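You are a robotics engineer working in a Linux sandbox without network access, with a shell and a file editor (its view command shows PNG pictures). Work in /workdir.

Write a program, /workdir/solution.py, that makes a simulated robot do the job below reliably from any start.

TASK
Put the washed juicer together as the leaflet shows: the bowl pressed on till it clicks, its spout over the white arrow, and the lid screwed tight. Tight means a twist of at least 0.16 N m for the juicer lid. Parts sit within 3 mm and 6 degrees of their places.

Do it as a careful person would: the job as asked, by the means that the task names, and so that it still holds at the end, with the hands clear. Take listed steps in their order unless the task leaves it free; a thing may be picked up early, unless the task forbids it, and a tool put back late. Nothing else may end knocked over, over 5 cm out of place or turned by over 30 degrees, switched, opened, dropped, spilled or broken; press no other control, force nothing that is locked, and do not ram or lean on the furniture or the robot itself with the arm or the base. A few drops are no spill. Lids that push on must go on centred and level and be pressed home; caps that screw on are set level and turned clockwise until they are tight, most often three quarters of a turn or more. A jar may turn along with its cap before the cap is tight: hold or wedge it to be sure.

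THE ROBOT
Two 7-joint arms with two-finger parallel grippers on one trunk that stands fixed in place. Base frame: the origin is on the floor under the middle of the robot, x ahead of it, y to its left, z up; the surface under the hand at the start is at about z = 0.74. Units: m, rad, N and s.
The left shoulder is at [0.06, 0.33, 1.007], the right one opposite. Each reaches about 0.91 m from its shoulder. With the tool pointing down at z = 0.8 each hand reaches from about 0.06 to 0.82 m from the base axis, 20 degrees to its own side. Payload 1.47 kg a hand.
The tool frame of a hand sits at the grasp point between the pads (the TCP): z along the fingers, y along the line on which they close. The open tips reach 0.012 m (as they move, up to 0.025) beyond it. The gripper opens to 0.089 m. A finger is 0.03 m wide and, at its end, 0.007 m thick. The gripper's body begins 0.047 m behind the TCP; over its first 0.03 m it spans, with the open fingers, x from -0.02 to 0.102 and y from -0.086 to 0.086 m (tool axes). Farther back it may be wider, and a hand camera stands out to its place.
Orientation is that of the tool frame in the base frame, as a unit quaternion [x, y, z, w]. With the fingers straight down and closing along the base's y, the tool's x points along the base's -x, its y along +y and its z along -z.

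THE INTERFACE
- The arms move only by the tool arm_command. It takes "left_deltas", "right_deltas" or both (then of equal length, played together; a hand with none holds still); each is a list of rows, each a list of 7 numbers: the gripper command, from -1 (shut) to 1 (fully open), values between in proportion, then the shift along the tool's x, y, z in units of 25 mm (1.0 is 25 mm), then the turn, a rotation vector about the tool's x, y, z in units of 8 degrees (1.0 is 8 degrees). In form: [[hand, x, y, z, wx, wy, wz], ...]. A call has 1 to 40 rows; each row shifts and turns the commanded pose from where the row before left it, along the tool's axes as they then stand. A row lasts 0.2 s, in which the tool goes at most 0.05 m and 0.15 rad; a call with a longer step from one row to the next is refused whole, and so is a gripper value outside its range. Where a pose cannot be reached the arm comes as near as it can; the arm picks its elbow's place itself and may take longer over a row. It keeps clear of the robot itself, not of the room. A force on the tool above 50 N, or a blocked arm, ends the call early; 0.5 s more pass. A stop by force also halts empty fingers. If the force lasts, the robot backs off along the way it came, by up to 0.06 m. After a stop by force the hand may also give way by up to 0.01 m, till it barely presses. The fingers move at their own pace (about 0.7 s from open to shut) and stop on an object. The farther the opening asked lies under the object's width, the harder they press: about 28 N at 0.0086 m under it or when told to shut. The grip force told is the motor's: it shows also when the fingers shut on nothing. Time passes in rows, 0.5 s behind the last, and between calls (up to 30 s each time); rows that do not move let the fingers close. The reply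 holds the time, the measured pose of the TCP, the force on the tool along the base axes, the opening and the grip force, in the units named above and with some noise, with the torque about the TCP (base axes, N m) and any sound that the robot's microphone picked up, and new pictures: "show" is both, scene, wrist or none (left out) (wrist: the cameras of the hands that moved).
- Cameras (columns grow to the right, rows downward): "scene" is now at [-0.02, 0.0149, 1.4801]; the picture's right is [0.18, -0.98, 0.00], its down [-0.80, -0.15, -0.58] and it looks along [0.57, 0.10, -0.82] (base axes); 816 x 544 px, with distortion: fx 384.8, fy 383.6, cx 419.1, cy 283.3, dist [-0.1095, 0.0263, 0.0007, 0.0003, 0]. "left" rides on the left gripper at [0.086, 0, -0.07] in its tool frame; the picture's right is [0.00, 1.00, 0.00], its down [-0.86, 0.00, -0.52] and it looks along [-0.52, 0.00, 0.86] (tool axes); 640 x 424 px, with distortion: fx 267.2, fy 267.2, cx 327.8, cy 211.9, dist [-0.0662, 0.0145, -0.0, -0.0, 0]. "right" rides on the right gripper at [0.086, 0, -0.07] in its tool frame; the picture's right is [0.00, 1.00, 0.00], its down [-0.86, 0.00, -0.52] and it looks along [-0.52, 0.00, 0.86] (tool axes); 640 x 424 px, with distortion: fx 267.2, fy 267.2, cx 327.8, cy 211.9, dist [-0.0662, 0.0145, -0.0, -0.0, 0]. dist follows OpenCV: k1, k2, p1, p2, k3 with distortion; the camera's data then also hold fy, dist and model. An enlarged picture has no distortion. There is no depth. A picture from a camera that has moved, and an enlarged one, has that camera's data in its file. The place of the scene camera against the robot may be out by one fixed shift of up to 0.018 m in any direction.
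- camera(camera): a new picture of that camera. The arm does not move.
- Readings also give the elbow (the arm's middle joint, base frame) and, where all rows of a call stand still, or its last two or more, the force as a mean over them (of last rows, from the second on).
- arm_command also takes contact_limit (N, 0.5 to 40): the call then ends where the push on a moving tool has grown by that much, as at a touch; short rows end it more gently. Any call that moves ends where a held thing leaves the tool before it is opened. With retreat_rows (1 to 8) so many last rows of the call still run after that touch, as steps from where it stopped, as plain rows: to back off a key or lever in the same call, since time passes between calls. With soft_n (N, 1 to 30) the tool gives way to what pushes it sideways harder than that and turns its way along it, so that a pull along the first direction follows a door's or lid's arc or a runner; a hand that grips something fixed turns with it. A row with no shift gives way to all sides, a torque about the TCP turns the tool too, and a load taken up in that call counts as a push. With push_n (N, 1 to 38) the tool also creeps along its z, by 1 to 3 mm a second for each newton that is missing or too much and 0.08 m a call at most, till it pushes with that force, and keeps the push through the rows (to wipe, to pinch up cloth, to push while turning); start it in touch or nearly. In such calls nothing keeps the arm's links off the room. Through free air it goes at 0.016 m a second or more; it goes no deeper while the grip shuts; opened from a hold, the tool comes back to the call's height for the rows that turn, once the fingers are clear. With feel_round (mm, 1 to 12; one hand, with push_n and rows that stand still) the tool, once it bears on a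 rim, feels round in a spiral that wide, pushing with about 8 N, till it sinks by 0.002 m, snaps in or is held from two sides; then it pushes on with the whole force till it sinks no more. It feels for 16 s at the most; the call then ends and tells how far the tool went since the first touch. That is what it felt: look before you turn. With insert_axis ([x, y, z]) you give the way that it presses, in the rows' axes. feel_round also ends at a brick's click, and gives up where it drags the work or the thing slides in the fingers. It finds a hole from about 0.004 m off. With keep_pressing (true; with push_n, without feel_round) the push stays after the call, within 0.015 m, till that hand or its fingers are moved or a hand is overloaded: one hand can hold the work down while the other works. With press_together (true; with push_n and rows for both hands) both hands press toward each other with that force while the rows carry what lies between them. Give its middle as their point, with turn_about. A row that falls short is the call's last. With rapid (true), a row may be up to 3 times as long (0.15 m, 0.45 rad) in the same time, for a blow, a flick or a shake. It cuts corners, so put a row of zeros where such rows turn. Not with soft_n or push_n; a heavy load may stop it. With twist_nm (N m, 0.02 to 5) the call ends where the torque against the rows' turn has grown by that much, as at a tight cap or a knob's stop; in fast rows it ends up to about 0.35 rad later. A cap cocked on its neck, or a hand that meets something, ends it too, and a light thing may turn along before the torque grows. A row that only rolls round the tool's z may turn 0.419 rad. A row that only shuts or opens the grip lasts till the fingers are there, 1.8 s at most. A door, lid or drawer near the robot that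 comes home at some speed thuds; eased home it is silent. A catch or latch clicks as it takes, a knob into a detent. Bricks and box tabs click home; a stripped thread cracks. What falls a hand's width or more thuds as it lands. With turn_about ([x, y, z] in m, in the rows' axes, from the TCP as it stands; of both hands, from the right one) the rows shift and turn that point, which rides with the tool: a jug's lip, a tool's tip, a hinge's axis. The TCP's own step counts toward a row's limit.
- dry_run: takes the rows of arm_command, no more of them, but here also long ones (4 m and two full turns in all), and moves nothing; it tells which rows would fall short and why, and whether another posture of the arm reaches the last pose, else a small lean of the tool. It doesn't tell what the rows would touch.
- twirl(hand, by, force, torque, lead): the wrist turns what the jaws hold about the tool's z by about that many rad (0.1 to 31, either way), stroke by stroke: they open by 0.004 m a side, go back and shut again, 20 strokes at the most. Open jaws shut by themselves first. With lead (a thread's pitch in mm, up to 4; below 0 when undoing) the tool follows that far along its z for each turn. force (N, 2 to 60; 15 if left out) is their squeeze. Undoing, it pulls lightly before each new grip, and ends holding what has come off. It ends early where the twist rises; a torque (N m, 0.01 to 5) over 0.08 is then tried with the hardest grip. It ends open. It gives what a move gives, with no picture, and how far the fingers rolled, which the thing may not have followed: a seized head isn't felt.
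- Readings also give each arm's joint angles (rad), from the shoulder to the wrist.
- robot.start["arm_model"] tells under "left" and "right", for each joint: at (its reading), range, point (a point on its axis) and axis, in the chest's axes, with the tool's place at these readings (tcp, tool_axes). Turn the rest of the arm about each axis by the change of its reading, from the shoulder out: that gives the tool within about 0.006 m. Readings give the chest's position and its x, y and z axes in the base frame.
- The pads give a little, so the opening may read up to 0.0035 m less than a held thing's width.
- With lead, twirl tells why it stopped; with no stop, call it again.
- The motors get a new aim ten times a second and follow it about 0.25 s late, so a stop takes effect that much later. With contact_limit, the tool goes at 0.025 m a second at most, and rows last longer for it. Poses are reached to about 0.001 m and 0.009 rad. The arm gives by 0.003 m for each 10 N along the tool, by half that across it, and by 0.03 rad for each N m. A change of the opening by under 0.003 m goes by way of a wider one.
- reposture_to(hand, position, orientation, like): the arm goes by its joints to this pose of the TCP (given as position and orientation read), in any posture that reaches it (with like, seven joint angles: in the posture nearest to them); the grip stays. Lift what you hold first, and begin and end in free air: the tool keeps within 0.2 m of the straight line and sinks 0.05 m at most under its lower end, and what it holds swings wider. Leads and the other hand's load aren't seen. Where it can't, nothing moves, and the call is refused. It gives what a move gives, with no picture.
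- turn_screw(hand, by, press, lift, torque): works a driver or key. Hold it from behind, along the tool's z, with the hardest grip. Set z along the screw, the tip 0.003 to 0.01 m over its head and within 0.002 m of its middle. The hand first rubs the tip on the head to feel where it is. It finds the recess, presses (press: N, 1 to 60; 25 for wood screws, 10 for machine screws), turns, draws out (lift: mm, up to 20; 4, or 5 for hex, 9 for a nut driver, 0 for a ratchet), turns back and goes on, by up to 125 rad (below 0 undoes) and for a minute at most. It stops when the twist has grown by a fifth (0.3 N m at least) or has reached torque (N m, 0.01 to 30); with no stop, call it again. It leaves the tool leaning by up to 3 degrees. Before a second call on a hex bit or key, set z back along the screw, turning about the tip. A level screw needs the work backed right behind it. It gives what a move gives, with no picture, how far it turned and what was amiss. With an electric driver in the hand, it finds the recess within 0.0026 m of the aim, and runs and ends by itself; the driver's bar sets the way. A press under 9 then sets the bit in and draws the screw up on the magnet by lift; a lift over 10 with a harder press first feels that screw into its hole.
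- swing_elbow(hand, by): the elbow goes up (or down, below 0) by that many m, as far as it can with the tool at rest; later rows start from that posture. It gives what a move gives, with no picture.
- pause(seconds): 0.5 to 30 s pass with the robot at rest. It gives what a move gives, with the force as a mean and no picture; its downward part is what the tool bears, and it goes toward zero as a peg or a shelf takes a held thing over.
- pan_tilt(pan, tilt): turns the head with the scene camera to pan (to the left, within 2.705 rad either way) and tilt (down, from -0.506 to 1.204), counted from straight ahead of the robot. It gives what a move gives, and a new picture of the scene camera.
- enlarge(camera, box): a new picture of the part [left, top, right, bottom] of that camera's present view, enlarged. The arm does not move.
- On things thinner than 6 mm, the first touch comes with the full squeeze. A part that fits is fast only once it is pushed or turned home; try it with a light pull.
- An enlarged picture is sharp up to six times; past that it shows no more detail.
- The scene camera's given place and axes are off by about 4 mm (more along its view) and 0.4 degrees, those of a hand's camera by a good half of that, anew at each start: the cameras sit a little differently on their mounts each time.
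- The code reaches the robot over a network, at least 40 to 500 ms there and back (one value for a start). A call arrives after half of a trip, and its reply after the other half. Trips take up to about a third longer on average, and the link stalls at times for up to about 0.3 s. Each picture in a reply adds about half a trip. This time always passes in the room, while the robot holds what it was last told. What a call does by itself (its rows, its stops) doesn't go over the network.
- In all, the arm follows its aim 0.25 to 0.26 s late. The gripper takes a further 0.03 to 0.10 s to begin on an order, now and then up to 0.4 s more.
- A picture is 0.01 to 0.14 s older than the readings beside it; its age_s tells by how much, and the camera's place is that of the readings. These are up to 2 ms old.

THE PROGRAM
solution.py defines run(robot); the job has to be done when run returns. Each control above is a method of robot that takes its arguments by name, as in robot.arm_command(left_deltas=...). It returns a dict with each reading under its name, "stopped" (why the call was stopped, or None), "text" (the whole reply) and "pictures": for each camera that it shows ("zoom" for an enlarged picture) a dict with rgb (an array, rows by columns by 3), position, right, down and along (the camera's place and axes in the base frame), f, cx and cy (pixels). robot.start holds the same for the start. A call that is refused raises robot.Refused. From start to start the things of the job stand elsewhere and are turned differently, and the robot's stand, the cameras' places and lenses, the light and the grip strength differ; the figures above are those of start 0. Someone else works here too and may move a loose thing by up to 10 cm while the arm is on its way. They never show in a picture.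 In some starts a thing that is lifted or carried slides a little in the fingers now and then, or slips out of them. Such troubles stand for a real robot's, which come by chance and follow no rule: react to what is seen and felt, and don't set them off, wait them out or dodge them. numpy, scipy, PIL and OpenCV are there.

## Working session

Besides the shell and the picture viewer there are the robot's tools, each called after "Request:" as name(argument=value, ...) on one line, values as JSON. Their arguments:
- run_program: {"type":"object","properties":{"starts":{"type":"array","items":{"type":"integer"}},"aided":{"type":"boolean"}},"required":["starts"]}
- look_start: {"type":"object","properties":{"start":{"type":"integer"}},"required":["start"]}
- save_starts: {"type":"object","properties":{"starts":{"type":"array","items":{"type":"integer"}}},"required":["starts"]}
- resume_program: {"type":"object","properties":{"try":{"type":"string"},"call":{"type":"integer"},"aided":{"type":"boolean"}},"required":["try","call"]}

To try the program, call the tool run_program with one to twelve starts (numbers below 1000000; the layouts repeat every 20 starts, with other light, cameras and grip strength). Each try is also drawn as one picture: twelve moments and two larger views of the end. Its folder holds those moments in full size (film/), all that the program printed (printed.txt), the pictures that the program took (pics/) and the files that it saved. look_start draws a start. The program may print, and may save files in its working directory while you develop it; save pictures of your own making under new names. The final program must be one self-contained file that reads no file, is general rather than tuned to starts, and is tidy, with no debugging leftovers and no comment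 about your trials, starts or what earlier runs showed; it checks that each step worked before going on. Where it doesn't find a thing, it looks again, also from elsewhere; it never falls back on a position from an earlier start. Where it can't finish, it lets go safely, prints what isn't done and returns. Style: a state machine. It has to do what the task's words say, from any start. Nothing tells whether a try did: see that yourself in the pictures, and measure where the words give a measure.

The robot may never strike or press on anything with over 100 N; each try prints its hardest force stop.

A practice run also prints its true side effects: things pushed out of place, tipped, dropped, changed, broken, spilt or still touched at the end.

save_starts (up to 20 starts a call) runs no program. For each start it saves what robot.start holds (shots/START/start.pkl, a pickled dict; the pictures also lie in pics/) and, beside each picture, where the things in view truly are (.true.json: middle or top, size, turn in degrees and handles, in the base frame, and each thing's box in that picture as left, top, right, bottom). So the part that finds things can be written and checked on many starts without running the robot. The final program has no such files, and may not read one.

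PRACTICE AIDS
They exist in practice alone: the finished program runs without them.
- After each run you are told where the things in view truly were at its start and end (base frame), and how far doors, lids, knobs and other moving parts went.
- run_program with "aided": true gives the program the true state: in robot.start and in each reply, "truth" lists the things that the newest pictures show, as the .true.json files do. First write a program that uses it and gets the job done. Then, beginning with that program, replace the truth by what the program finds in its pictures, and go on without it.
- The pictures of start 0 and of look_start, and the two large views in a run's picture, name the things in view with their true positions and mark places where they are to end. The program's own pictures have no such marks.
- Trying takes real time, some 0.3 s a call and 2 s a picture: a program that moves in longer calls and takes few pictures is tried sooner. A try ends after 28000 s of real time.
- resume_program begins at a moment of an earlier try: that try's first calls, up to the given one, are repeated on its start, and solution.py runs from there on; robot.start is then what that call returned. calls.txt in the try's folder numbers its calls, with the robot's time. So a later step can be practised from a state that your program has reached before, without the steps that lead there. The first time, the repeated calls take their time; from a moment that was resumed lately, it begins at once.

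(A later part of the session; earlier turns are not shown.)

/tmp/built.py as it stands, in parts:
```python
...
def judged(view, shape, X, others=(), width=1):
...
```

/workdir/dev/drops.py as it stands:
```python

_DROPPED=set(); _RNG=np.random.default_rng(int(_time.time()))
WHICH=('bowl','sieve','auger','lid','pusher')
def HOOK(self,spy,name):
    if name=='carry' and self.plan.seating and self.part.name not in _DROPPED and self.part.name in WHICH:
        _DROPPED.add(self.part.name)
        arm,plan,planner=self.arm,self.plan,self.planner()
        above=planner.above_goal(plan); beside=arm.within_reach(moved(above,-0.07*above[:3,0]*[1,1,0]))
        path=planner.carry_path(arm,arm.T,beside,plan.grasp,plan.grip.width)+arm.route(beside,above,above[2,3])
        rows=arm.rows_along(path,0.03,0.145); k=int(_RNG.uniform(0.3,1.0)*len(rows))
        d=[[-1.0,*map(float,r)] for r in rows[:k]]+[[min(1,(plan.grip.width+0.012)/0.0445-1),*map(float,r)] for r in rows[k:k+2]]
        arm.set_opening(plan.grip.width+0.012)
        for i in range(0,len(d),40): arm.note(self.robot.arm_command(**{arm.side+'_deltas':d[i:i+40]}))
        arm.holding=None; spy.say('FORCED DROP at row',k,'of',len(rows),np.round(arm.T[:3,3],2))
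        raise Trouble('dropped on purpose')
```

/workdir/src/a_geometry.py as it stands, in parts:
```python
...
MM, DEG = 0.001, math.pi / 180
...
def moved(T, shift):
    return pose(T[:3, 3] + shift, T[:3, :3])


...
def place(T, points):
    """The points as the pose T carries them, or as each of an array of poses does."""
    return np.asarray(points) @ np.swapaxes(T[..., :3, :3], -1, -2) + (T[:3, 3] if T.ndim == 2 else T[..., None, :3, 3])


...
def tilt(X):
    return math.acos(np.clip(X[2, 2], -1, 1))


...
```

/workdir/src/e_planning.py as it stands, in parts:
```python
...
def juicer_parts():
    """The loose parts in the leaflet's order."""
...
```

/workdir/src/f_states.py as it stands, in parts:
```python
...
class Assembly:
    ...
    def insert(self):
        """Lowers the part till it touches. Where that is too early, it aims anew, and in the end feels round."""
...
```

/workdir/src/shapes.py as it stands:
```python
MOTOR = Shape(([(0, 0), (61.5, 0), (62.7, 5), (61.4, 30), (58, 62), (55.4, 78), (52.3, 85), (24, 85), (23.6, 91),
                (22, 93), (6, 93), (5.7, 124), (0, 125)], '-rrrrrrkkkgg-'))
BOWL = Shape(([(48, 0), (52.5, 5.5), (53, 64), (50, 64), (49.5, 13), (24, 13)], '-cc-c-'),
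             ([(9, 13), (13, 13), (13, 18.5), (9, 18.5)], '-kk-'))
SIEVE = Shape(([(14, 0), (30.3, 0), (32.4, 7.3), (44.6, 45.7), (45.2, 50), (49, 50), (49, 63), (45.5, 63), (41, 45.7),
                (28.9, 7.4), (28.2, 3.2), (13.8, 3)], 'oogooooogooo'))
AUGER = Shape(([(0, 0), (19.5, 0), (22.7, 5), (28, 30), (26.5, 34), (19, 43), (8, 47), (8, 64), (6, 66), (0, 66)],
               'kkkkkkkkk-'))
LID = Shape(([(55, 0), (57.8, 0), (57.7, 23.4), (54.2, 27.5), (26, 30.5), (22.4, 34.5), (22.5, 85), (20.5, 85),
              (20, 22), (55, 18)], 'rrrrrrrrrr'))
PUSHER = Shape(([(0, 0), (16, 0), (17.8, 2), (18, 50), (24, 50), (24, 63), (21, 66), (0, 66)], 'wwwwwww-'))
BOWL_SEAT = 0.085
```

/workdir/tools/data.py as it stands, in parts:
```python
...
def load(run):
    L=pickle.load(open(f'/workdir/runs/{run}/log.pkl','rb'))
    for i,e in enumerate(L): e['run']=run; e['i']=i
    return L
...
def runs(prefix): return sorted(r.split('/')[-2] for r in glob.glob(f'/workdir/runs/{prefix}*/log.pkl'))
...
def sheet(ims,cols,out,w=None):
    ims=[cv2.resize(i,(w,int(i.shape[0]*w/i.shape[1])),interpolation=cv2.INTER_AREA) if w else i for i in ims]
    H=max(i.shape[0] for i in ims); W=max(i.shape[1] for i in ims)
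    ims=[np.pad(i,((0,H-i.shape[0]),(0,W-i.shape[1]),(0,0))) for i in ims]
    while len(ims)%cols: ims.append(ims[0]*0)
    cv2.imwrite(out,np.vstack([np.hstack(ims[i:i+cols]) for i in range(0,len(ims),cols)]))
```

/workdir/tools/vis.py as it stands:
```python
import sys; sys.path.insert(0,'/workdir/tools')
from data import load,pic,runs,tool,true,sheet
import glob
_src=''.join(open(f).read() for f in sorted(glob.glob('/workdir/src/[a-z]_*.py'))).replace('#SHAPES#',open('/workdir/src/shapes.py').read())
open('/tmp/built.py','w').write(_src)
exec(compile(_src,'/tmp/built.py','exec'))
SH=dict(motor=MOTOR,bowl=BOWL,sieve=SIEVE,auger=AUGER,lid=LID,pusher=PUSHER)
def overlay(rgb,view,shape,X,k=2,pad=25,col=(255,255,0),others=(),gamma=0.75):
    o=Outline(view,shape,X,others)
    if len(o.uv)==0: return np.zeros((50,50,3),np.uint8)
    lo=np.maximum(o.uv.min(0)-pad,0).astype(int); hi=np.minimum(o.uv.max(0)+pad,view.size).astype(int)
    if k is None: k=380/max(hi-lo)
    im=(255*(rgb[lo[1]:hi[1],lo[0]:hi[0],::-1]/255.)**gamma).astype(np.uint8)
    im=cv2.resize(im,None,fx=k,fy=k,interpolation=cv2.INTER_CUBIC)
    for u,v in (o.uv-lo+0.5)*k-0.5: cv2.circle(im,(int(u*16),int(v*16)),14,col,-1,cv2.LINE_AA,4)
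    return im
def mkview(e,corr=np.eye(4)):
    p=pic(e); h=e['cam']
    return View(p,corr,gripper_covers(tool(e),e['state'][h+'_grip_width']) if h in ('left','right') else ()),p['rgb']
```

Request:
run_program(starts=[1,4,7,13], aided=true)

```text
start 1: the program ran to its end; ended at 593 s after 303 calls; force stops 0; side effects: none; picture: runs/033_start1/film.png
truly, at the start (base frame, m): juicer sieve middle [0.784, -0.091, 0.771], turned 125.0 degrees; juicer auger middle [0.531, -0.04, 0.773], turned 116.0 degrees; juicer pusher middle [0.496, 0.078, 0.773], turned -125.0 degrees; juicer bowl middle [0.732, 0.301, 0.772], turned -86.0 degrees; juicer lid middle [0.551, 0.251, 0.782], turned 72.0 degrees; blue bottle hood middle [0.565, 0.465, 0.762], turned 90.0 degrees; juicer motor middle [0.67, 0.075, 0.802], turned -90.0 degrees
truly, at the end (base frame, m): juicer sieve middle [0.67, 0.075, 0.87], turned -141.0 degrees; juicer pusher middle [0.67, 0.076, 0.947], turned -165.0 degrees; juicer bowl middle [0.649, 0.064, 0.857], turned -90.0 degrees; juicer lid middle [0.67, 0.075, 0.922], turned 24.0 degrees; yellow bottle collar middle [0.555, 0.555, 0.751], turned 90.0 degrees; blue bottle hood middle [0.565, 0.465, 0.762], turned 90.0 degrees; filter seal middle [0.63, -0.715, 0.76], turned 90.0 degrees; blue bottle collar middle [0.645, 0.555, 0.751], turned 90.0 degrees; filter seal middle [0.63, -0.79, 0.76], turned 90.0 degrees; mineral cartridge middle [0.705, -0.575, 0.785], turned 90.0 degrees; pink bottle hood middle [0.655, 0.465, 0.762], turned 90.0 degrees; seal board middle [0.63, -0.79, 0.749], turned -90.0 degrees
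carry: dropped on purpose
carry: dropped on purpose
carry: the part slipped out of the fingers
carry: dropped on purpose
carry: dropped on purpose
carry: dropped on purpose
The juicer is put together.

start 4: the program ran to its end; ended at 794 s after 388 calls; force stops 0; side effects: jc pusher on the floor; jc sieve was dropped, not set down; jc auger was dropped, not set down; jc lid was dropped, not set down; picture: runs/033_start4/film.png
truly, at the start (base frame, m): juicer sieve middle [0.667, -0.181, 0.771], turned 41.0 degrees; juicer auger middle [0.412, -0.044, 0.773], turned -130.0 degrees; juicer pusher middle [0.413, -0.133, 0.773], turned 89.0 degrees; juicer bowl middle [0.674, 0.175, 0.772], turned -98.0 degrees; juicer lid middle [0.479, 0.134, 0.782], turned -116.0 degrees; juicer motor middle [0.57, -0.025, 0.802], turned -90.0 degrees; blue bottle hood middle [0.465, 0.365, 0.762], turned 90.0 degrees
truly, at the end (base frame, m): juicer sieve middle [0.569, -0.024, 0.87], turned -27.0 degrees; juicer bowl middle [0.549, -0.036, 0.857], turned -90.0 degrees; juicer lid middle [0.57, -0.025, 0.922], turned 179.0 degrees; yellow bottle collar middle [0.455, 0.455, 0.751], turned 90.0 degrees; mineral cartridge middle [0.605, -0.675, 0.785], turned 90.0 degrees; baby bottle caddy middle [0.595, 0.675, 0.76], turned -90.0 degrees; filter seal middle [0.53, -0.815, 0.76], turned 90.0 degrees; blue bottle collar middle [0.545, 0.455, 0.751], turned 90.0 degrees; blue bottle hood middle [0.465, 0.365, 0.762], turned 90.0 degrees; sediment cartridge middle [0.655, -0.605, 0.785], turned 90.0 degrees; pink bottle hood middle [0.555, 0.365, 0.762], turned 90.0 degrees; filter seal middle [0.53, -0.89, 0.76], turned 90.0 degrees; pink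 bottle collar middle [0.635, 0.455, 0.751], turned 90.0 degrees; seal board middle [0.53, -0.89, 0.749], turned -90.0 degrees
carry: dropped on purpose
carry: dropped on purpose
carry: dropped on purpose
carry: dropped on purpose
carry: dropped on purpose
approach: the pusher is not where it was
search: the pusher is not to be seen
approach: the pusher is not where it was
approach: the pusher is not where it was
Not done: the pusher is not in its place.

start 7: the program ran to its end; ended at 856 s after 415 calls; force stops 0; side effects: jc pusher on the floor; jc auger was dropped, not set down; jc bowl was dropped, not set down; jc lid was dropped, not set down; picture: runs/033_start7/film.png
truly, at the start (base frame, m): juicer sieve middle [0.625, -0.177, 0.771], turned 44.0 degrees; juicer auger middle [0.406, 0.008, 0.773], turned 43.0 degrees; juicer pusher middle [0.495, -0.214, 0.773], turned 85.0 degrees; juicer bowl middle [0.658, 0.227, 0.772], turned 81.0 degrees; juicer lid middle [0.449, 0.2, 0.782], turned -61.0 degrees; juicer motor middle [0.57, -0.025, 0.802], turned -90.0 degrees; blue bottle hood middle [0.465, 0.365, 0.762], turned 90.0 degrees
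truly, at the end (base frame, m): juicer sieve middle [0.57, -0.025, 0.87], turned -130.0 degrees; juicer bowl middle [0.549, -0.036, 0.857], turned -90.0 degrees; juicer lid middle [0.57, -0.025, 0.922], turned 175.0 degrees; yellow bottle collar middle [0.455, 0.455, 0.751], turned 90.0 degrees; mineral cartridge middle [0.605, -0.675, 0.785], turned 90.0 degrees; baby bottle caddy middle [0.595, 0.675, 0.76], turned -90.0 degrees; filter seal middle [0.53, -0.815, 0.76], turned 90.0 degrees; blue bottle collar middle [0.545, 0.455, 0.751], turned 90.0 degrees; sediment cartridge middle [0.655, -0.605, 0.785], turned 90.0 degrees; blue bottle hood middle [0.465, 0.365, 0.762], turned 90.0 degrees; pink bottle hood middle [0.555, 0.365, 0.762], turned 90.0 degrees; filter seal middle [0.53, -0.89, 0.76], turned 90.0 degrees; pink bottle collar middle [0.635, 0.455, 0.751], turned 90.0 degrees; seal board middle [0.53, -0.89, 0.749], turned -90.0 degrees
carry: dropped on purpose
carry: dropped on purpose
carry: dropped on purpose
carry: dropped on purpose
close_in: the pusher is not where it was
carry: dropped on purpose
approach: the pusher is not where it was
approach: the pusher is not where it was
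approach: the pusher is not where it was
approach: the pusher is not where it was
approach: the pusher is not where it was
approach: the pusher is not where it was
approach: the pusher is not where it was
approach: the pusher is not where it was
Not done: the pusher is not in its place.

start 13: the program ran to its end; ended at 757 s after 360 calls; force stops 0; side effects: jc auger was dropped, not set down; jc sieve was dropped, not set down; jc lid was dropped, not set down; picture: runs/033_start13/film.png
truly, at the start (base frame, m): juicer sieve middle [0.726, -0.136, 0.771], turned -161.0 degrees; juicer auger middle [0.74, 0.086, 0.773], turned 157.0 degrees; juicer pusher middle [0.561, -0.143, 0.773], turned -19.0 degrees; juicer bowl middle [0.544, 0.252, 0.772], turned 111.0 degrees; juicer lid middle [0.436, -0.068, 0.782], turned -35.0 degrees; blue bottle hood middle [0.515, 0.415, 0.762], turned 90.0 degrees; juicer motor middle [0.62, 0.025, 0.802], turned -90.0 degrees; pink bottle hood middle [0.605, 0.415, 0.762], turned 90.0 degrees; yellow bottle collar middle [0.505, 0.505, 0.751], turned 90.0 degrees
truly, at the end (base frame, m): juicer sieve middle [0.62, 0.025, 0.87], turned -82.0 degrees; juicer pusher middle [0.62, 0.026, 0.947], turned -84.0 degrees; juicer bowl middle [0.599, 0.014, 0.857], turned -91.0 degrees; juicer lid middle [0.62, 0.025, 0.922], turned 50.0 degrees; yellow bottle collar middle [0.505, 0.505, 0.751], turned 90.0 degrees; blue bottle hood middle [0.515, 0.415, 0.762], turned 90.0 degrees; filter seal middle [0.58, -0.765, 0.76], turned 90.0 degrees; mineral cartridge middle [0.655, -0.625, 0.785], turned 90.0 degrees; blue bottle collar middle [0.595, 0.505, 0.751], turned 90.0 degrees; filter seal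 middle [0.58, -0.84, 0.76], turned 90.0 degrees; pink bottle hood middle [0.605, 0.415, 0.762], turned 90.0 degrees; baby bottle caddy middle [0.645, 0.725, 0.76], turned -90.0 degrees; seal board middle [0.58, -0.84, 0.749], turned -90.0 degrees; sediment cartridge middle [0.705, -0.555, 0.785], turned 90.0 degrees
carry: dropped on purpose
carry: dropped on purpose
carry: dropped on purpose
carry: dropped on purpose
carry: dropped on purpose
The juicer is put together.
```

```bash
cd /workdir; python3 tools/drops.py 033
```

```text
033_start1 ['303', '592.6'] The juicer is put together.
   35 DROP sur(bow [727 381 773] t0/t0 e3) L0/0/0 ok 
   81 DROP sur(sie [ 761 -178 778] t73/t73 e1) R15/59/15 
   100 SLIP sur(sie [745 -35 779] t68/t69 e1) R55/18/55>t0 sur(sie [620 -81 772] t0/t0 e1) L0/0/0 ok 
   164 DROP sur(aug [557 10 774] t0/t0 e1) L10/10/10 ok 
   209 DROP sur(lid [537 233 784] t0/t0 e2) L0/0/0 ok 
   271 DROP sur(pus [595 382 762] t84/t82 e3) L30/55/30 ok
033_start13 ['360', '756.8'] The juicer is put together.
   35 DROP sur(bow [554 178 773] t0/t0 e2) L0/0/0 ok 
   81 DROP sur(sie [ 587 -276 771] t179/t180 e2) R135/45/66>t69 sur(sie [ 484 -191 780] t69/t69 e1) L45/24/45>t0 sur(sie [465 116 772] t0/t0 e1) L0/0/0 try_agai ok 
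   183 DROP sur(aug [503 171 768] t78/t77 e1) L30/48/30 ok 
   228 DROP sur(lid [486 -34 784] t0/t0 e2) L0/0/0 try_agai ok 
   310 DROP sur(pus [ 632 -114 761] t80/t82 e3) R105/25/22>t83 sur(pus [ 493 -154 762] t83/t82 e2) R30/53/30 ok
033_start4 ['388', '793.7'] Not done: the pusher is not in its place.
   35 DROP sur(bow [694 171 772] t0/t0 e2) L0/0/0 ok 
   81 DROP sur(sie [ 616 -364 771] t179/t180 e2) R135/45/66>t69 sur(sie [ 516 -157 780] t69/t69 e1) R45/27/45>t0 sur(sie [ 533 -184 772] t0/t0 e1) R0/0/0 ok 
   166 DROP sur(aug [448 -32 773] t0/t0 e1) L10/10/10 ok 
   211 DROP sur(lid [478 71 784] t0/t0 e2) R0/0/0 ok 
   273 DROP sur(pus ?) sea(pus [592 533 762] t80/t82 e1006) L60/20/60>t0 L60/16/60>t0 !298: approach the pusher is not where it was sur(pus ?) !328: search the pusher is not to be seen sea(pus ?) sur(pus ?) sea(pus [ 293 -214 762] t83/t82 e740) L30/53/30 !364: approach the pusher is not where it was sur(pus ?) sea(pus [594 533 762] t83/t82 e1006) L30/54/30 !384: approach the pusher is not where it was sur(pus ?)
033_start7 ['415', '855.7'] Not done: the pusher is not in its place.
   35 DROP sur(bow [576 146 772] t0/t0 e2) L0/0/0 ok 
   81 DROP sur(sie [ 645 -276 779] t73/t73 e2) R15/58/15 ok 
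   124 DROP sur(aug [445 -19 773] t0/t0 e1) R10/10/10 ok 
   169 DROP sur(lid [451 -94 784] t0/t0 e2) L0/0/0 ok !225: close_in the pusher is not where it was 
   243 DROP sur(pus ?) sea(pus [596 535 763] t82/t82 e741) L30/53/30 !263: approach the pusher is not where it was sur(pus ?) sea(pus [594 536 763] t80/t82 e741) L60/20/60>t0 !283: approach the pusher is not where it was sur(pus ?) sea(pus [596 536 762] t82/t82 e740) L20/63/20 !303: approach the pusher is not where it was sur(pus ?) sea(pus [596 536 763] t82/t82 e741) L30/53/30 L30/30/30 !328: approach the pusher is not where it was sur(pus ?) sea(pus [594 536 763] t80/t82 e741) L60/20/60>t0 !349: approach the pusher is not where it was sur(pus ?) sea(pus [594 536 763] t80/t82 e741) L60/20/60>t0 !371: approach the pusher is not where it was sur(pus ?) sea(pus [596 536 762] t82/t82 e740) L20/
```

```bash
cd /workdir && grep -B12 -A7 "try_agai" runs/033_start13/trace.txt | cut -c1-150 | grep -v "close_in\|approach\|choose\|survey"; cat > /tmp/u3.py <<'EOF'
import sys; sys.path.insert(0,'/workdir/tools')
from vis import *
P={p.name:p for p in juicer_parts()}
ims=[]
for r in runs('033')+runs('031'):
    L=load(r); last=None
    for e in L:
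        if e['cam']=='zoom' and e['tag'] in('survey','search') and e['name'] and 'X' in e:
            n=e['name']; X=e['X'].get(n); t=e['truth'].get(n)
            if X is None or tilt(X)<0.2: continue
            v,rgb=mkview(e); v.T=moved(v.T,e['shift']); m=judged(v,P[n].shape,X)
            err=np.linalg.norm(place(X,P[n].shape.middle)-t['centre'])*1e3
            key=(n,int(err/30),int(tilt(X)*3),round(X[0,3],1))
            if key==last or m.edges<0.15: continue
            last=key
            print(r[4:],e['n'],n,'t%.0f err %.0f edges %.2f (%.2f) col %.2f'%(tilt(X)/DEG,err,m.edges,m.edges/P[n].edges,m.colour))
            if err>30 and len(ims)<3: ims.append(overlay(rgb,v,P[n].shape,X,k=None,pad=60))
sheet(ims,3,'/tmp/a.png')
EOF
python3 /tmp/u3.py
```

```text
140  304.9 take_hol sieve  l at [464 117 779] t0 err [-1.7 -2.2  0.2] t1 w 6.9 over -91.3 (0.1s)
142  308.7 carry    sieve  l at [561  62 936] t0 w 6.9 over 65.0 (0.0s)
143  308.7     in hand err [ 0.2  0.2 -0.4] tilt 2.4/2
145  311.5     in hand err [0.5 1.2 0. ] tilt 0.0/0
146  313.1 align    sieve  l at [620  27 930] t0 w 6.9 over 60.0 (0.3s)
149  318.6     in hand err [-0.   0.7 -0.6] tilt 0.0/1
153  323.0     in hand err [ 0.2  1.1 -0.2] tilt 0.0/0
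156  326.3     in hand err [-0.6  0.6 -1. ] tilt 0.0/1
156  326.3 insert   sieve  l at [622  28 874] t0 err [-0.6  0.7 -1.1] t1 w 6.7 over 3.4 (0.3s)
157  331.1 try_agai sieve  l at [622  27 936] t0 w 6.7 over 65.4 (0.0s)
159  333.5 carry    sieve  l at [560  61 935] t0 w 6.7 over 64.0 (0.0s)
160  333.5     in hand err [ 0.1  0.1 -0.8] tilt 0.0/1
162  336.2     in hand err [ 0.1  0.2 -0.2] tilt 0.0/0
163  337.8 align    sieve  l at [621  26 931] t0 w 6.7 over 60.1 (0.3s)
164  342.2 insert   sieve  l at [620  25 870] t0 w 6.7 over -0.2 (0.0s)
166  345.2 release  sieve  l at [465 117 771] t0 (0.0s)
167  345.2 check    sieve  l (0.1s)
--
228  473.6 carry    lid    l at [436 -67 783] t0 (0.0s)
230  478.4 recover  lid    l (0.0s)
245  507.0 take_hol lid    l at [486 -33 790] t0 err [-1.1  0.8  0.3] t0 w 44.0 over -132.2 (0.1s)
247  511.8 carry    lid    l at [561  60 968] t0 w 43.1 over 45.8 (0.0s)
248  511.8     in hand err [0.7 0.7 0. ] tilt 0.0/0
250  514.8     in hand err [0.4 1.  0.6] tilt 0.0/0
251  516.4 align    lid    l at [621  27 963] t0 w 43.1 over 40.2 (0.2s)
258  527.4 insert   lid    l at [622  27 931] t0 w 43.1 over 8.7 (0.0s)
259  530.2 try_agai lid    l at [621  26 968] t0 w 43.1 over 45.1 (0.0s)
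261  532.7 carry    lid    l at [560  62 968] t0 w 43.1 over 45.9 (0.0s)
262  532.7     in hand err [-0.1  0.3  0.5] tilt 0.0/1
264  535.3     in hand err [-0.4  0.7  0.3] tilt 0.0/1
265  537.0 align    lid    l at [622  27 963] t0 w 43.1 over 40.6 (0.2s)
272  548.1 insert   lid    l at [619  24 928] t0 w 43.5 over 5.2 (0.0s)
273  556.4       f [0.4, -1.3, 3.5] [0.08, -0.15, 0.02] [621.2  25.9 957.9]
274  558.2       f [1.0, -0.6, 0.2] [0.0, 0.01, -0.02] [621.2  26.  957.8]
start1 87 sieve t73 err 1 edges 0.61 (1.12) col 0.85
start1 106 sieve t68 err 1 edges 0.51 (0.94) col 0.82
start1 277 pusher t84 err 3 edges 0.51 (1.03) col 0.98
start13 87 sieve t179 err 2 edges 0.63 (1.14) col 0.73
start13 108 sieve t69 err 1 edges 0.62 (1.12) col 0.96
start13 189 auger t78 err 1 edges 0.47 (1.18) col 0.91
start13 316 pusher t80 err 3 edges 0.46 (0.92) col 0.80
start13 337 pusher t83 err 2 edges 0.52 (1.05) col 0.82
start4 87 sieve t179 err 2 edges 0.61 (1.12) col 0.77
start4 108 sieve t69 err 1 edges 0.61 (1.10) col 0.93
start7 87 sieve t73 err 2 edges 0.61 (1.11) col 0.84
start10 70 sieve t180 err 5 edges 0.60 (1.09) col 0.81
start10 159 sieve t68 err 3 edges 0.52 (0.94) col 0.92
start10 203 auger t77 err 2 edges 0.46 (1.16) col 0.90
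start12 166 pusher t79 err 2 edges 0.48 (0.96) col 0.78
start8 133 auger t78 err 1 edges 0.52 (1.30) col 0.91Traceback (most recent call last):
  File "/tmp/u3.py", line 18, in <module>
    sheet(ims,3,'/tmp/a.png')
    ~~~~~^^^^^^^^^^^^^^^^^^^^
  File "/workdir/tools/data.py", line 22, in sheet
    H=max(i.shape[0] for i in ims); W=max(i.shape[1] for i in ims)
ValueError: max() iterable argument is empty
```

View /tmp/a.png

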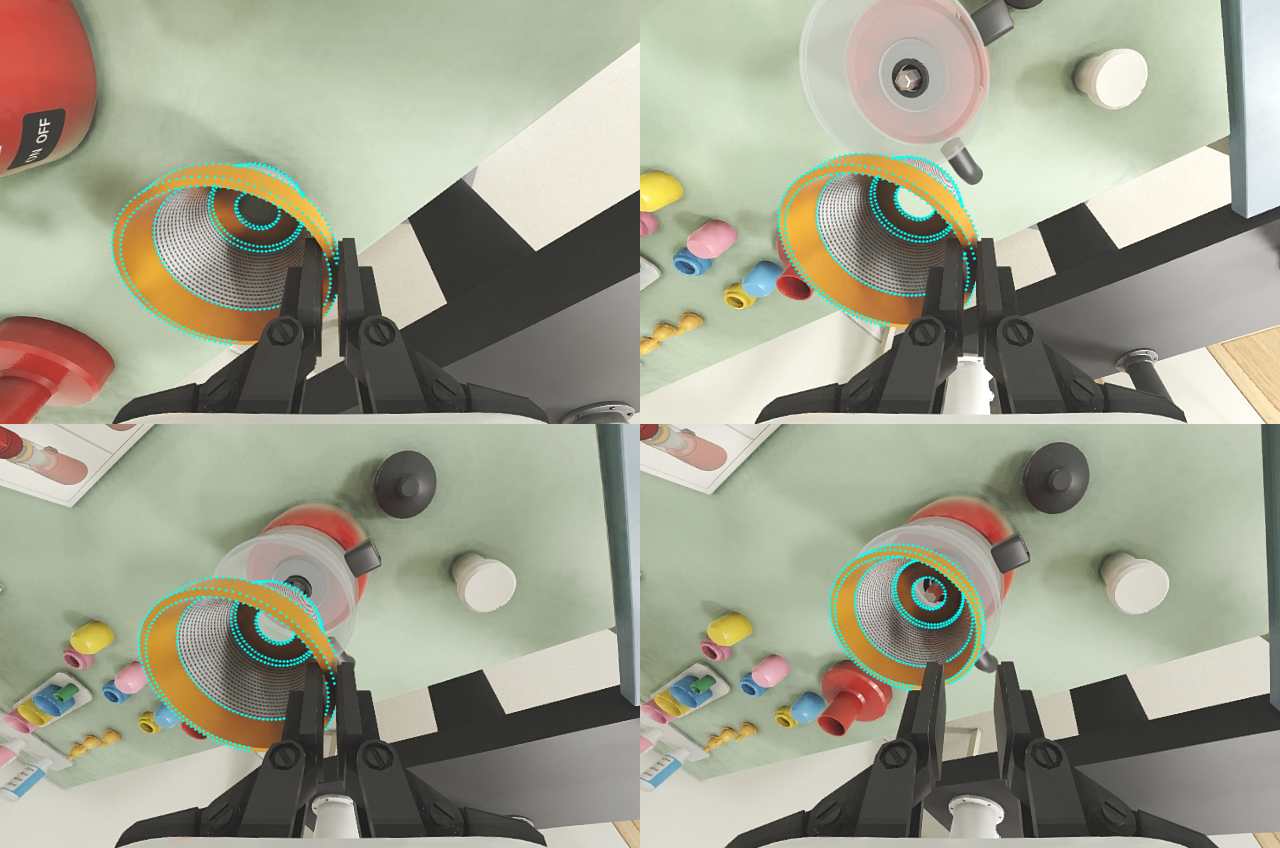

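```bash
cd /workdir; ls; wc -l src/*.py; cat tools/build.py; cat src/a_geometry.py src/b_vision.py
```

```text
dev
exp
pics
runs
shots
solution.py
src
start0
tools
  102 src/a_geometry.py
  322 src/b_vision.py
  152 src/c_finding.py
  180 src/d_arms.py
  244 src/e_planning.py
  512 src/f_states.py
   11 src/shapes.py
 1523 total
import sys,glob
src=''.join(open(f).read() for f in sorted(glob.glob('/workdir/src/[a-z]_*.py'))).replace('#SHAPES#',open('/workdir/src/shapes.py').read())
src+=''.join(open('/workdir/dev/%s.py'%a).read() for a in sys.argv[1:])
compile(src,'solution.py','exec'); open('/workdir/solution.py','w').write(src); print(src.count('\n'),'lines')
import math
import re
from dataclasses import dataclass

import cv2
import numpy as np
from scipy.spatial import ConvexHull
from scipy.spatial.transform import Rotation

TABLE = 0.74
UP = np.array([0.0, 0.0, 1.0])
DOWN = np.diag([-1.0, 1.0, -1.0])
MM, DEG = 0.001, math.pi / 180
PAD = 15 * MM


# ---------------------------------------------------------------- geometry

def wrap(angle):
    return (angle + math.pi) % (2 * math.pi) - math.pi


def unit(v):
    return v / (np.linalg.norm(v, axis=-1, keepdims=True) + 1e-12)


def turn(vector):
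    return cv2.Rodrigues(np.asarray(vector, float))[0]


def turn_vector(R):
    return Rotation.from_matrix(R).as_rotvec()


def rz(angle):
    return turn(angle * UP)


def level(angle):
    """The horizontal unit vector of this azimuth."""
    return np.array([math.cos(angle), math.sin(angle), 0.0])


def azimuth(v):
    return math.atan2(v[1], v[0])


def pose(position=(0, 0, 0), R=np.eye(3)):
    T = np.eye(4)
    T[:3, :3], T[:3, 3] = R, position
    return T


def moved(T, shift):
    return pose(T[:3, 3] + shift, T[:3, :3])


def turned(T, vector, about):
    R = turn(vector)
    return pose(about + R @ (T[:3, 3] - about), R @ T[:3, :3])


def inverse(T):
    return pose(-T[:3, :3].T @ T[:3, 3], T[:3, :3].T)


def place(T, points):
    """The points as the pose T carries them, or as each of an array of poses does."""
    return np.asarray(points) @ np.swapaxes(T[..., :3, :3], -1, -2) + (T[:3, 3] if T.ndim == 2 else T[..., None, :3, 3])


def heading(T):
    """How far the y axis is turned about the vertical."""
    return np.arctan2(-T[..., 0, 1], T[..., 1, 1])


def tilt(X):
    return math.acos(np.clip(X[2, 2], -1, 1))


def righting(X):
    """The shortest turn that stands the z axis of X upright."""
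    return unit(np.cross(X[:3, 2], UP)) * tilt(X)


def apart(A, B):
    return float(np.linalg.norm(A[:3, 3] - B[:3, 3]))


def swung_onto(A, B):
    """The pose on the axis of B that is least turned from A."""
    square = np.cross(A[:3, 2], B[:3, 2])
    angle = math.atan2(np.linalg.norm(square), A[:3, 2] @ B[:3, 2])
    return pose(B[:3, 3], turn(unit(square) * angle) @ A[:3, :3]) if angle < 3 else B


def displacement(shape, A, B):
    """How far the foot or the top of a body lies apart between two poses."""
    ends = np.outer([0, shape.height], UP)
    return float(np.linalg.norm(place(A, ends) - place(B, ends), axis=1).max())


# ---------------------------------------------------------------- shapes

class Shape:
    """A body of revolution. Each loop lists (r, z) corners in mm, anticlockwise, with one colour letter a face."""

    CELL = 0.5 * MM

    def __init__(self, *loops):
        self.loops = loops
        corners = [np.array(c, float) * MM for c, _ in loops]
        self.start = np.vstack(corners)
        self.end = np.vstack([np.roll(c, -1, 0) for c in corners])
        self.colour = np.array([letter for _, letters in loops for letter in letters])
        first = np.cumsum([0] + [len(c) for c in corners])
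        self.before = np.concatenate([np.roll(np.arange(a, b), 1) for a, b in zip(first, first[1:])])
        along = unit(self.end - self.start)
        self.normal = along[:, ::-1] * [1, -1]
        self.bend = np.arctan2(-(along * self.normal[self.before]).sum(1), (along * along[self.before]).sum(1))
        self.radius, self.height = self.start.max(0)
        opaque, whole = np.zeros((2, 640, 200), np.uint8)
        for c, (_, letters) in zip(corners, loops):
            for image in (whole,) if CLEAR in letters else (whole, opaque):
                cv2.fillPoly(image, [np.round(c / self.CELL).astype(np.int32)], 1)
        self.solid = cv2.erode(opaque, np.ones((3, 3), np.uint8))
        self.outside = cv2.distanceTransform(1 - whole, cv2.DIST_L2, 5) * self.CELL
        self.hull = self.start[ConvexHull(self.start).vertices]
        self.cage = np.array([r * level(a) + z * UP for r, z in self.hull for a in np.arange(0, 360, 15) * DEG])
        self.middle = self.height / 2 * UP

    def rest_tilts(self):
        """The tilts at which the body can lie on a table, upright first."""
        sides = np.roll(self.hull, -1, 0) - self.hull
        tilts = [math.atan2(dz, dr) for dr, dz in sides if dz > 0 and math.hypot(dr, dz) > 20 * MM]
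        return [0.0] + tilts + [math.pi] * bool(self.hull[self.hull[:, 1] == self.height, 0].max() > 15 * MM)

    def resting(self, spot, lean=0.0, toward=0.0):
        """Its pose on the table, the middle over the spot and the axis tilted toward that azimuth."""
        R = rz(toward) @ turn([0, lean, 0])
        return pose([*(spot[:2] - R[:2] @ self.middle), TABLE - (self.cage @ R[2]).min()], R)

    def distance(self, points):
        cells = np.stack([np.hypot(points[..., 0], points[..., 1]), points[..., 2]], -1) / self.CELL
        near = np.clip(np.round(cells), 0, np.array(self.outside.shape[::-1]) - 1).astype(int)
        beyond = (cells - near) * self.CELL
        return np.hypot(self.outside[near[..., 1], near[..., 0]] + np.maximum(beyond, 0).max(-1), beyond.min(-1).clip(None, 0))

    def carrying(self, other, height):
        """This body with another one on its axis, the other's foot at that height."""
        return Shape(*self.loops, *[([(r, z + height / MM) for r, z in c], letters) for c, letters in other.loops])

    def hidden(self, points, eye):
        reach = np.arange(2 * MM, 0.11, 1.2 * MM, dtype=np.float32)[:, None, None]
        rays = points.astype(np.float32) + reach * unit(eye - points).astype(np.float32)
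        r, z = np.hypot(rays[..., 0], rays[..., 1]) / self.CELL, rays[..., 2] / self.CELL
        return cv2.remap(self.solid, r, z, cv2.INTER_NEAREST).any(0)

    def seen_from(self, eye, spacing):
        """Contour points with their tangents, and surface points with colours and areas, as seen from the eye."""
        far, side = math.hypot(eye[0], eye[1]), azimuth(eye)

        def facing(face, phi):
            n, corner = self.normal[face], self.start[face]
            return n[:, 0] * (far * np.cos(phi) - corner[:, 0]) + n[:, 1] * (eye[2] - corner[:, 1])

        def spun(rz_, phi):
            return np.c_[rz_[:, 0] * np.cos(phi + side), rz_[:, 0] * np.sin(phi + side), rz_[:, 1]]

        def spread(counts):
            counts = np.ceil(counts).astype(int)
            face = np.repeat(np.arange(len(counts)), counts)
            return face, (np.arange(len(face)) - np.repeat(np.cumsum(counts) - counts, counts) + 0.5) / counts[face]

        face, t = spread(2 * math.pi * self.start[:, 0] / spacing)
        phi, other = 2 * math.pi * t, self.before[face]
        a, b = facing(face, phi) > 0, facing(other, phi) > 0
        crease = (abs(self.bend[face]) > 35 * DEG) | (self.colour[face] != self.colour[other])
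        keep = ((a != b) & (self.bend[face] > 0)) | (crease & (a | b))
        keep &= (self.colour[face] != UNSEEN) | (self.colour[other] != UNSEEN)
        points = [spun(self.start[face], phi)[keep]]
        tangents = [spun(np.tile([1.0, 0.0], (len(phi), 1)), phi + math.pi / 2)[keep]]

        span = self.end - self.start
        length = np.linalg.norm(span, axis=1)
        outer = (self.normal[:, 0] > 0.05) & (self.colour != UNSEEN)
        slope = self.normal[:, 1] / np.where(outer, self.normal[:, 0], 1)
        graze = (self.start[:, 0] - slope * (eye[2] - self.start[:, 1])) / (far + 1e-9)
        face, t = spread(length / spacing * (outer & (abs(graze) < 1)))
        for sign in (-1, 1):
            phi = sign * np.arccos(graze[face])
            points.append(spun(self.start[face] + t[:, None] * span[face], phi))
            tangents.append(spun(unit(span[face]), phi))
        points, tangents = np.vstack(points), np.vstack(tangents)
        shown = ~self.hidden(points, eye)

        area = length * math.pi * (self.start[:, 0] + self.end[:, 0]) * (self.colour != UNSEEN)
        face, t = spread(area / (1.5 * spacing) ** 2)
        phi = np.arange(len(face)) * 2.39996
        skin = spun(self.start[face] + t[:, None] * span[face], phi)
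        weight = np.maximum(facing(face, phi), 0) / np.linalg.norm(eye - skin, axis=1)
        front = np.flatnonzero(weight > 0.1)
        front = front[~self.hidden(skin[front], eye)]
        return points[shown], tangents[shown], skin[front], self.colour[face[front]], weight[front]


RED, ORANGE, GREY, BLACK, WHITE, CLEAR, UNSEEN = 'rogkwc-'

#SHAPES#

# ---------------------------------------------------------------- pictures

def ramp(values, none, full):
    return np.clip((values - none) / (full - none), 0, 1)


def blurred(image, sigma):
    return cv2.GaussianBlur(image, (0, 0), sigma)


def lookup(image, uv):
    flat = np.asarray(uv, np.float32).reshape(-1, uv.shape[-2], 2)
    return cv2.remap(image, flat, None, cv2.INTER_LINEAR).reshape(uv.shape[:-1] + image.shape[2:])


def camera_pose(picture):
    return pose(picture['position'], np.array([picture[k] for k in ('right', 'down', 'along')]).T)


class View:
    """A picture with its camera, and the maps of colours and of edge directions that are made from it."""

    def __init__(self, picture, correction=np.eye(4), covers=()):
        self.given = camera_pose(picture)
        self.T = self.given @ correction
        self.focal = np.array([picture['f'], picture.get('fy', picture['f'])])
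        self.centre = np.array([picture['cx'], picture['cy']])
        self.distortion = picture.get('dist', [0] * 5)
        rgb = blurred(picture['rgb'].astype(np.float32), 0.8)
        self.size = np.array(rgb.shape[1::-1])
        self.open = np.zeros(rgb.shape[:2], np.float32)
        self.open[3:-3, 3:-3] = 1
        for corners in covers:
            outline = cv2.convexHull(self.project(corners).astype(np.float32))
            cv2.fillConvexPoly(self.open, np.round(outline).astype(np.int32), 0)
        self.map_colours(rgb)
        self.map_edges(rgb)

    def map_colours(self, rgb):
        """Colours are judged against the green table, which shows the light's strength and cast."""
        r, g, b = np.moveaxis(np.log(rgb + 10), 2, 0)
        light, green, warm = (r + g + b) / 3, g - (r + b) / 2, (r - b) / 2
        table = green > 0.7 * np.percentile(green, 90)
        table &= light >= np.percentile(light[table], 40)
        self.light, warm, green = (light - np.median(light[table]), warm - np.median(warm[table]),
                                   green - np.median(green[table]))
        grey = ramp(green, -0.025, -0.06) * ramp(green, -0.32, -0.24) * ramp(abs(warm), 0.24, 0.14)
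        self.colours = {
            RED: ramp(green, -0.25, -0.4) * ramp(warm, 0.15, 0.3),
            ORANGE: ramp(warm, 0.15, 0.3) * ramp(green, -0.42, -0.3) * ramp(green, 0.16, 0.08),
            BLACK: ramp(self.light, -0.4, -0.8) * ramp(green, 0.02, -0.03) * ramp(warm, 0.3, 0.2),
            WHITE: ramp(self.light, -0.5, -0.1) * grey,
            CLEAR: ramp(self.light, -0.8, -0.5) * grey,
            GREY: ramp(green, 0.03, -0.03) * ramp(green, -0.4, -0.3)}
        self.table = ramp(green, -0.07, -0.04) * ramp(abs(warm), 0.2, 0.15)

    def map_edges(self, rgb):
        """Each pixel holds (cos, sin) of twice the edge's direction; faint and strong edges count alike."""
        mix = np.array([[0.33, 0.33, 0.33], [-1.25, 2.5, -1.25], [0.6, 0, -0.6]], np.float32)
        channels = rgb @ mix.T
        gx, gy = (cv2.Sobel(channels, cv2.CV_32F, *d, scale=1 / 8) for d in ((1, 0), (0, 1)))
        tensor = np.dstack([(gx * gx - gy * gy).sum(2), 2 * (gx * gy).sum(2)])
        strongest = cv2.dilate(np.linalg.norm(tensor, axis=2), np.ones((5, 5), np.uint8))
        faint = (0.012 * blurred(channels[..., 0], 3) + 1.0) ** 2
        self.edges = {0: tensor * (self.open / (strongest + faint))[..., None]}

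    def edge_map(self, width):
        """The edge map widened to about that many pixels."""
        sigma = min((0, 1.5, 3, 6), key=lambda s: abs(s + 1 - width))
        if sigma not in self.edges:
            self.edges[sigma] = blurred(self.edges[0], sigma) * math.hypot(1, sigma) ** 0.75
        return self.edges[sigma]

    def project(self, points, T=None):
        local = place(inverse(self.T if T is None else T), points)
        xy = np.clip(local[..., :2] / np.maximum(local[..., 2:], 1e-3), -3, 3)
        x, y = xy[..., 0], xy[..., 1]
        k1, k2, p1, p2, k3 = self.distortion
        r2 = x * x + y * y
        k = 1 + r2 * (k1 + r2 * (k2 + r2 * k3))
        return self.centre + self.focal * np.stack([x * k + 2 * p1 * x * y + p2 * (r2 + 2 * x * x),
                                                    y * k + 2 * p2 * x * y + p1 * (r2 + 2 * y * y)], -1)

    def scale(self, point):
        """Pixels a metre at that point."""
        return self.focal[0] / max((point - self.T[:3, 3]) @ self.T[:3, 2], 0.03)


# ---------------------------------------------------------------- fitting shapes to pictures

@dataclass
class Match:
    X: np.ndarray
    edges: float = 0.0
    colour: float = 0.0

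    @property
    def score(self):
        return self.edges + 0.5 * self.colour


class Outline:
    """A shape at a pose as one view shows it, and how that moves in the picture under small twists."""

    def __init__(self, view, shape, X, others=(), spacing=None):
        self.view = view
        eye = view.T[:3, 3]
        self.pivot = place(X, shape.middle)
        spacing = spacing or (shape.radius + shape.height) / 40
        points, tangents, skin, colour, weight = shape.seen_from(place(inverse(X), eye), spacing)
        points, tangents, skin = place(X, points), tangents @ X[:3, :3].T, place(X, skin)

        def in_sight(P):
            free = lookup(view.open, view.project(P)[None])[0] > 0.5
            for other, Y in others:
                free &= ~other.hidden(place(inverse(Y), P), place(inverse(Y), eye))
            return free

        keep, front = in_sight(points), in_sight(skin)
        self.share = keep.mean()
        self.points, self.skin, self.colour, self.weight = points[keep], skin[front], colour[front], weight[front]
        self.uv = view.project(self.points)
        self.normal = unit(view.project(self.points + 1e-4 * tangents[keep]) - self.uv)[:, ::-1] * [1, -1]
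        self.twice = np.c_[self.normal[:, 0] ** 2 - self.normal[:, 1] ** 2, 2 * self.normal.prod(1)]
        self.usable = keep.sum() >= 12 and front.sum() >= 3

    def flow(self, points, twists):
        """Picture motion of the points for each twist (shift, turn about the pivot): twists x points x 2."""
        motion = twists[:, None, :3] + np.cross(twists[:, None, 3:], points - self.pivot)
        return (self.view.project(points + 0.01 * motion) - self.view.project(points)) / 0.01

    def agreement(self, twists, amounts, width):
        """Edge and colour agreement, each up to 1, for each row of amounts of the twists."""
        def spots(points):
            return self.view.project(points) + np.tensordot(amounts, self.flow(points, twists), 1)
        edges = (lookup(self.view.edge_map(width), spots(self.points)) * self.twice).sum(2)
        uv, colour = spots(self.skin), 0
        for letter in set(self.colour):
            these = self.colour == letter
            colour = colour + lookup(self.view.colours[letter], uv[:, these]) @ self.weight[these]
        return np.clip(edges, 0, 1).mean(1), colour / self.weight.sum()

    def pull(self, twists, width):
        """Weighted equations that draw each contour point along its normal to the edge nearby."""
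        steps = np.linspace(-2.5, 2.5, 21)[:, None] * width
        found = (lookup(self.view.edges[0], self.uv + steps[..., None] * self.normal) * self.twice).sum(2)
        votes = np.maximum(found, 0) ** 3 * np.exp(-0.5 * (steps / width) ** 2)
        total = votes.sum(0) * width / 4
        weight = np.sqrt(total / (total + 0.2))
        offset = (votes * steps).sum(0) / (votes.sum(0) + 1e-9)
        return (self.flow(self.points, twists) * self.normal).sum(2).T * weight[:, None], offset * weight

    def twisted(self, X, twist):
        return moved(turned(X, twist[3:], self.pivot), twist[:3])


def freedoms(shift=(0, 0, 0), turns=(0, 0, 0), axes=np.eye(3)):
    """Twists of one standard deviation along and about the given axes."""
    rows = [np.r_[s * a, 0, 0, 0] for s, a in zip(shift, axes.T) if s]
    return np.array(rows + [np.r_[0, 0, 0, t * a] for t, a in zip(turns, axes.T) if t])


def fit(view, shape, X, twists, others=(), rounds=3, polish=True):
    """The pose near X that suits the picture best: a shrinking random search, then least squares on the edges."""
    random = np.random.default_rng(0)
    total, spread = np.zeros(len(twists)), np.eye(len(twists))
    for _ in range(rounds):
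        outline = Outline(view, shape, X, others, (shape.radius + shape.height) / 20)
        if not outline.usable:
            return Match(X)
        motion = np.tensordot(spread, outline.flow(outline.points, twists), 1)
        width = 0.25 * np.linalg.norm((motion * outline.normal).sum(2), axis=0).mean()
        amounts = random.standard_normal((200 * len(twists), len(twists))) @ spread
        amounts[0] = 0
        edges, colour = outline.agreement(twists, amounts, width)
        best = amounts[np.argsort(-edges - 0.5 * colour + 0.004 * ((total + amounts) ** 2).sum(1))[:12]]
        total, X = total + best[0], outline.twisted(X, best[0] @ twists)
        scatter = (best - best[0]).T @ (best - best[0]) / len(best)
        spread = np.linalg.cholesky(0.7 * scatter + 0.04 * spread.T @ spread).T
    for width in (2.5, 2, 1.5, 1.5) if polish else ():
        outline = Outline(view, shape, X, others)
        if not outline.usable:
            return Match(X)
        A, b = outline.pull(twists, width)
        step = np.linalg.solve(A.T @ A + 8 * np.eye(len(twists)), A.T @ b - 8 * total)
        total, X = total + step, outline.twisted(X, step @ twists)
    return judged(view, shape, X, others, 1 if polish else 3)


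def judged(view, shape, X, others=(), width=1):
    outline = Outline(view, shape, X, others)
    if not outline.usable:
        return Match(X)
    edges, colour = outline.agreement(np.zeros((1, 6)), np.zeros((1, 1)), width)
    trust = min(1, outline.share / 0.4)
    return Match(X, float(edges[0]) * trust, float(colour[0]) * trust)


def gripper_covers(T, width):
    """Convex corner sets that hold the fingers, their links and the palm of a hand at T."""
    def slab(z, x, inner, outer):
        return [(sx * x, y, z) for sx in (-1, 1) for y in (inner, outer)]
    half, tip = width / 2, tip_reach(width)
    finger = slab(tip, 0.014, half - 0.0005, half + 0.007) + slab(tip - 0.044, 0.016, half - 0.0005, half + 0.013)
    link = slab(tip - 0.042, 0.015, half + 0.002, half + 0.019) + slab(-0.062, 0.018, half / 2, 0.036 + 0.7 * half)
    palm = slab(-0.052, 0.028, -0.075, 0.075) + slab(-0.075, 0.045, -0.075, 0.075)
    return [place(T, np.array(c) * [1, side, 1]) for c in (finger, link) for side in (-1, 1)] + [place(T, palm)]


def tip_reach(width):
    """How far the finger tips lie beyond the TCP at this opening."""
    return float(np.interp(width, (0.02, 0.048, 0.07, 0.089), (0.025, 0.023, 0.018, 0.012)))
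```

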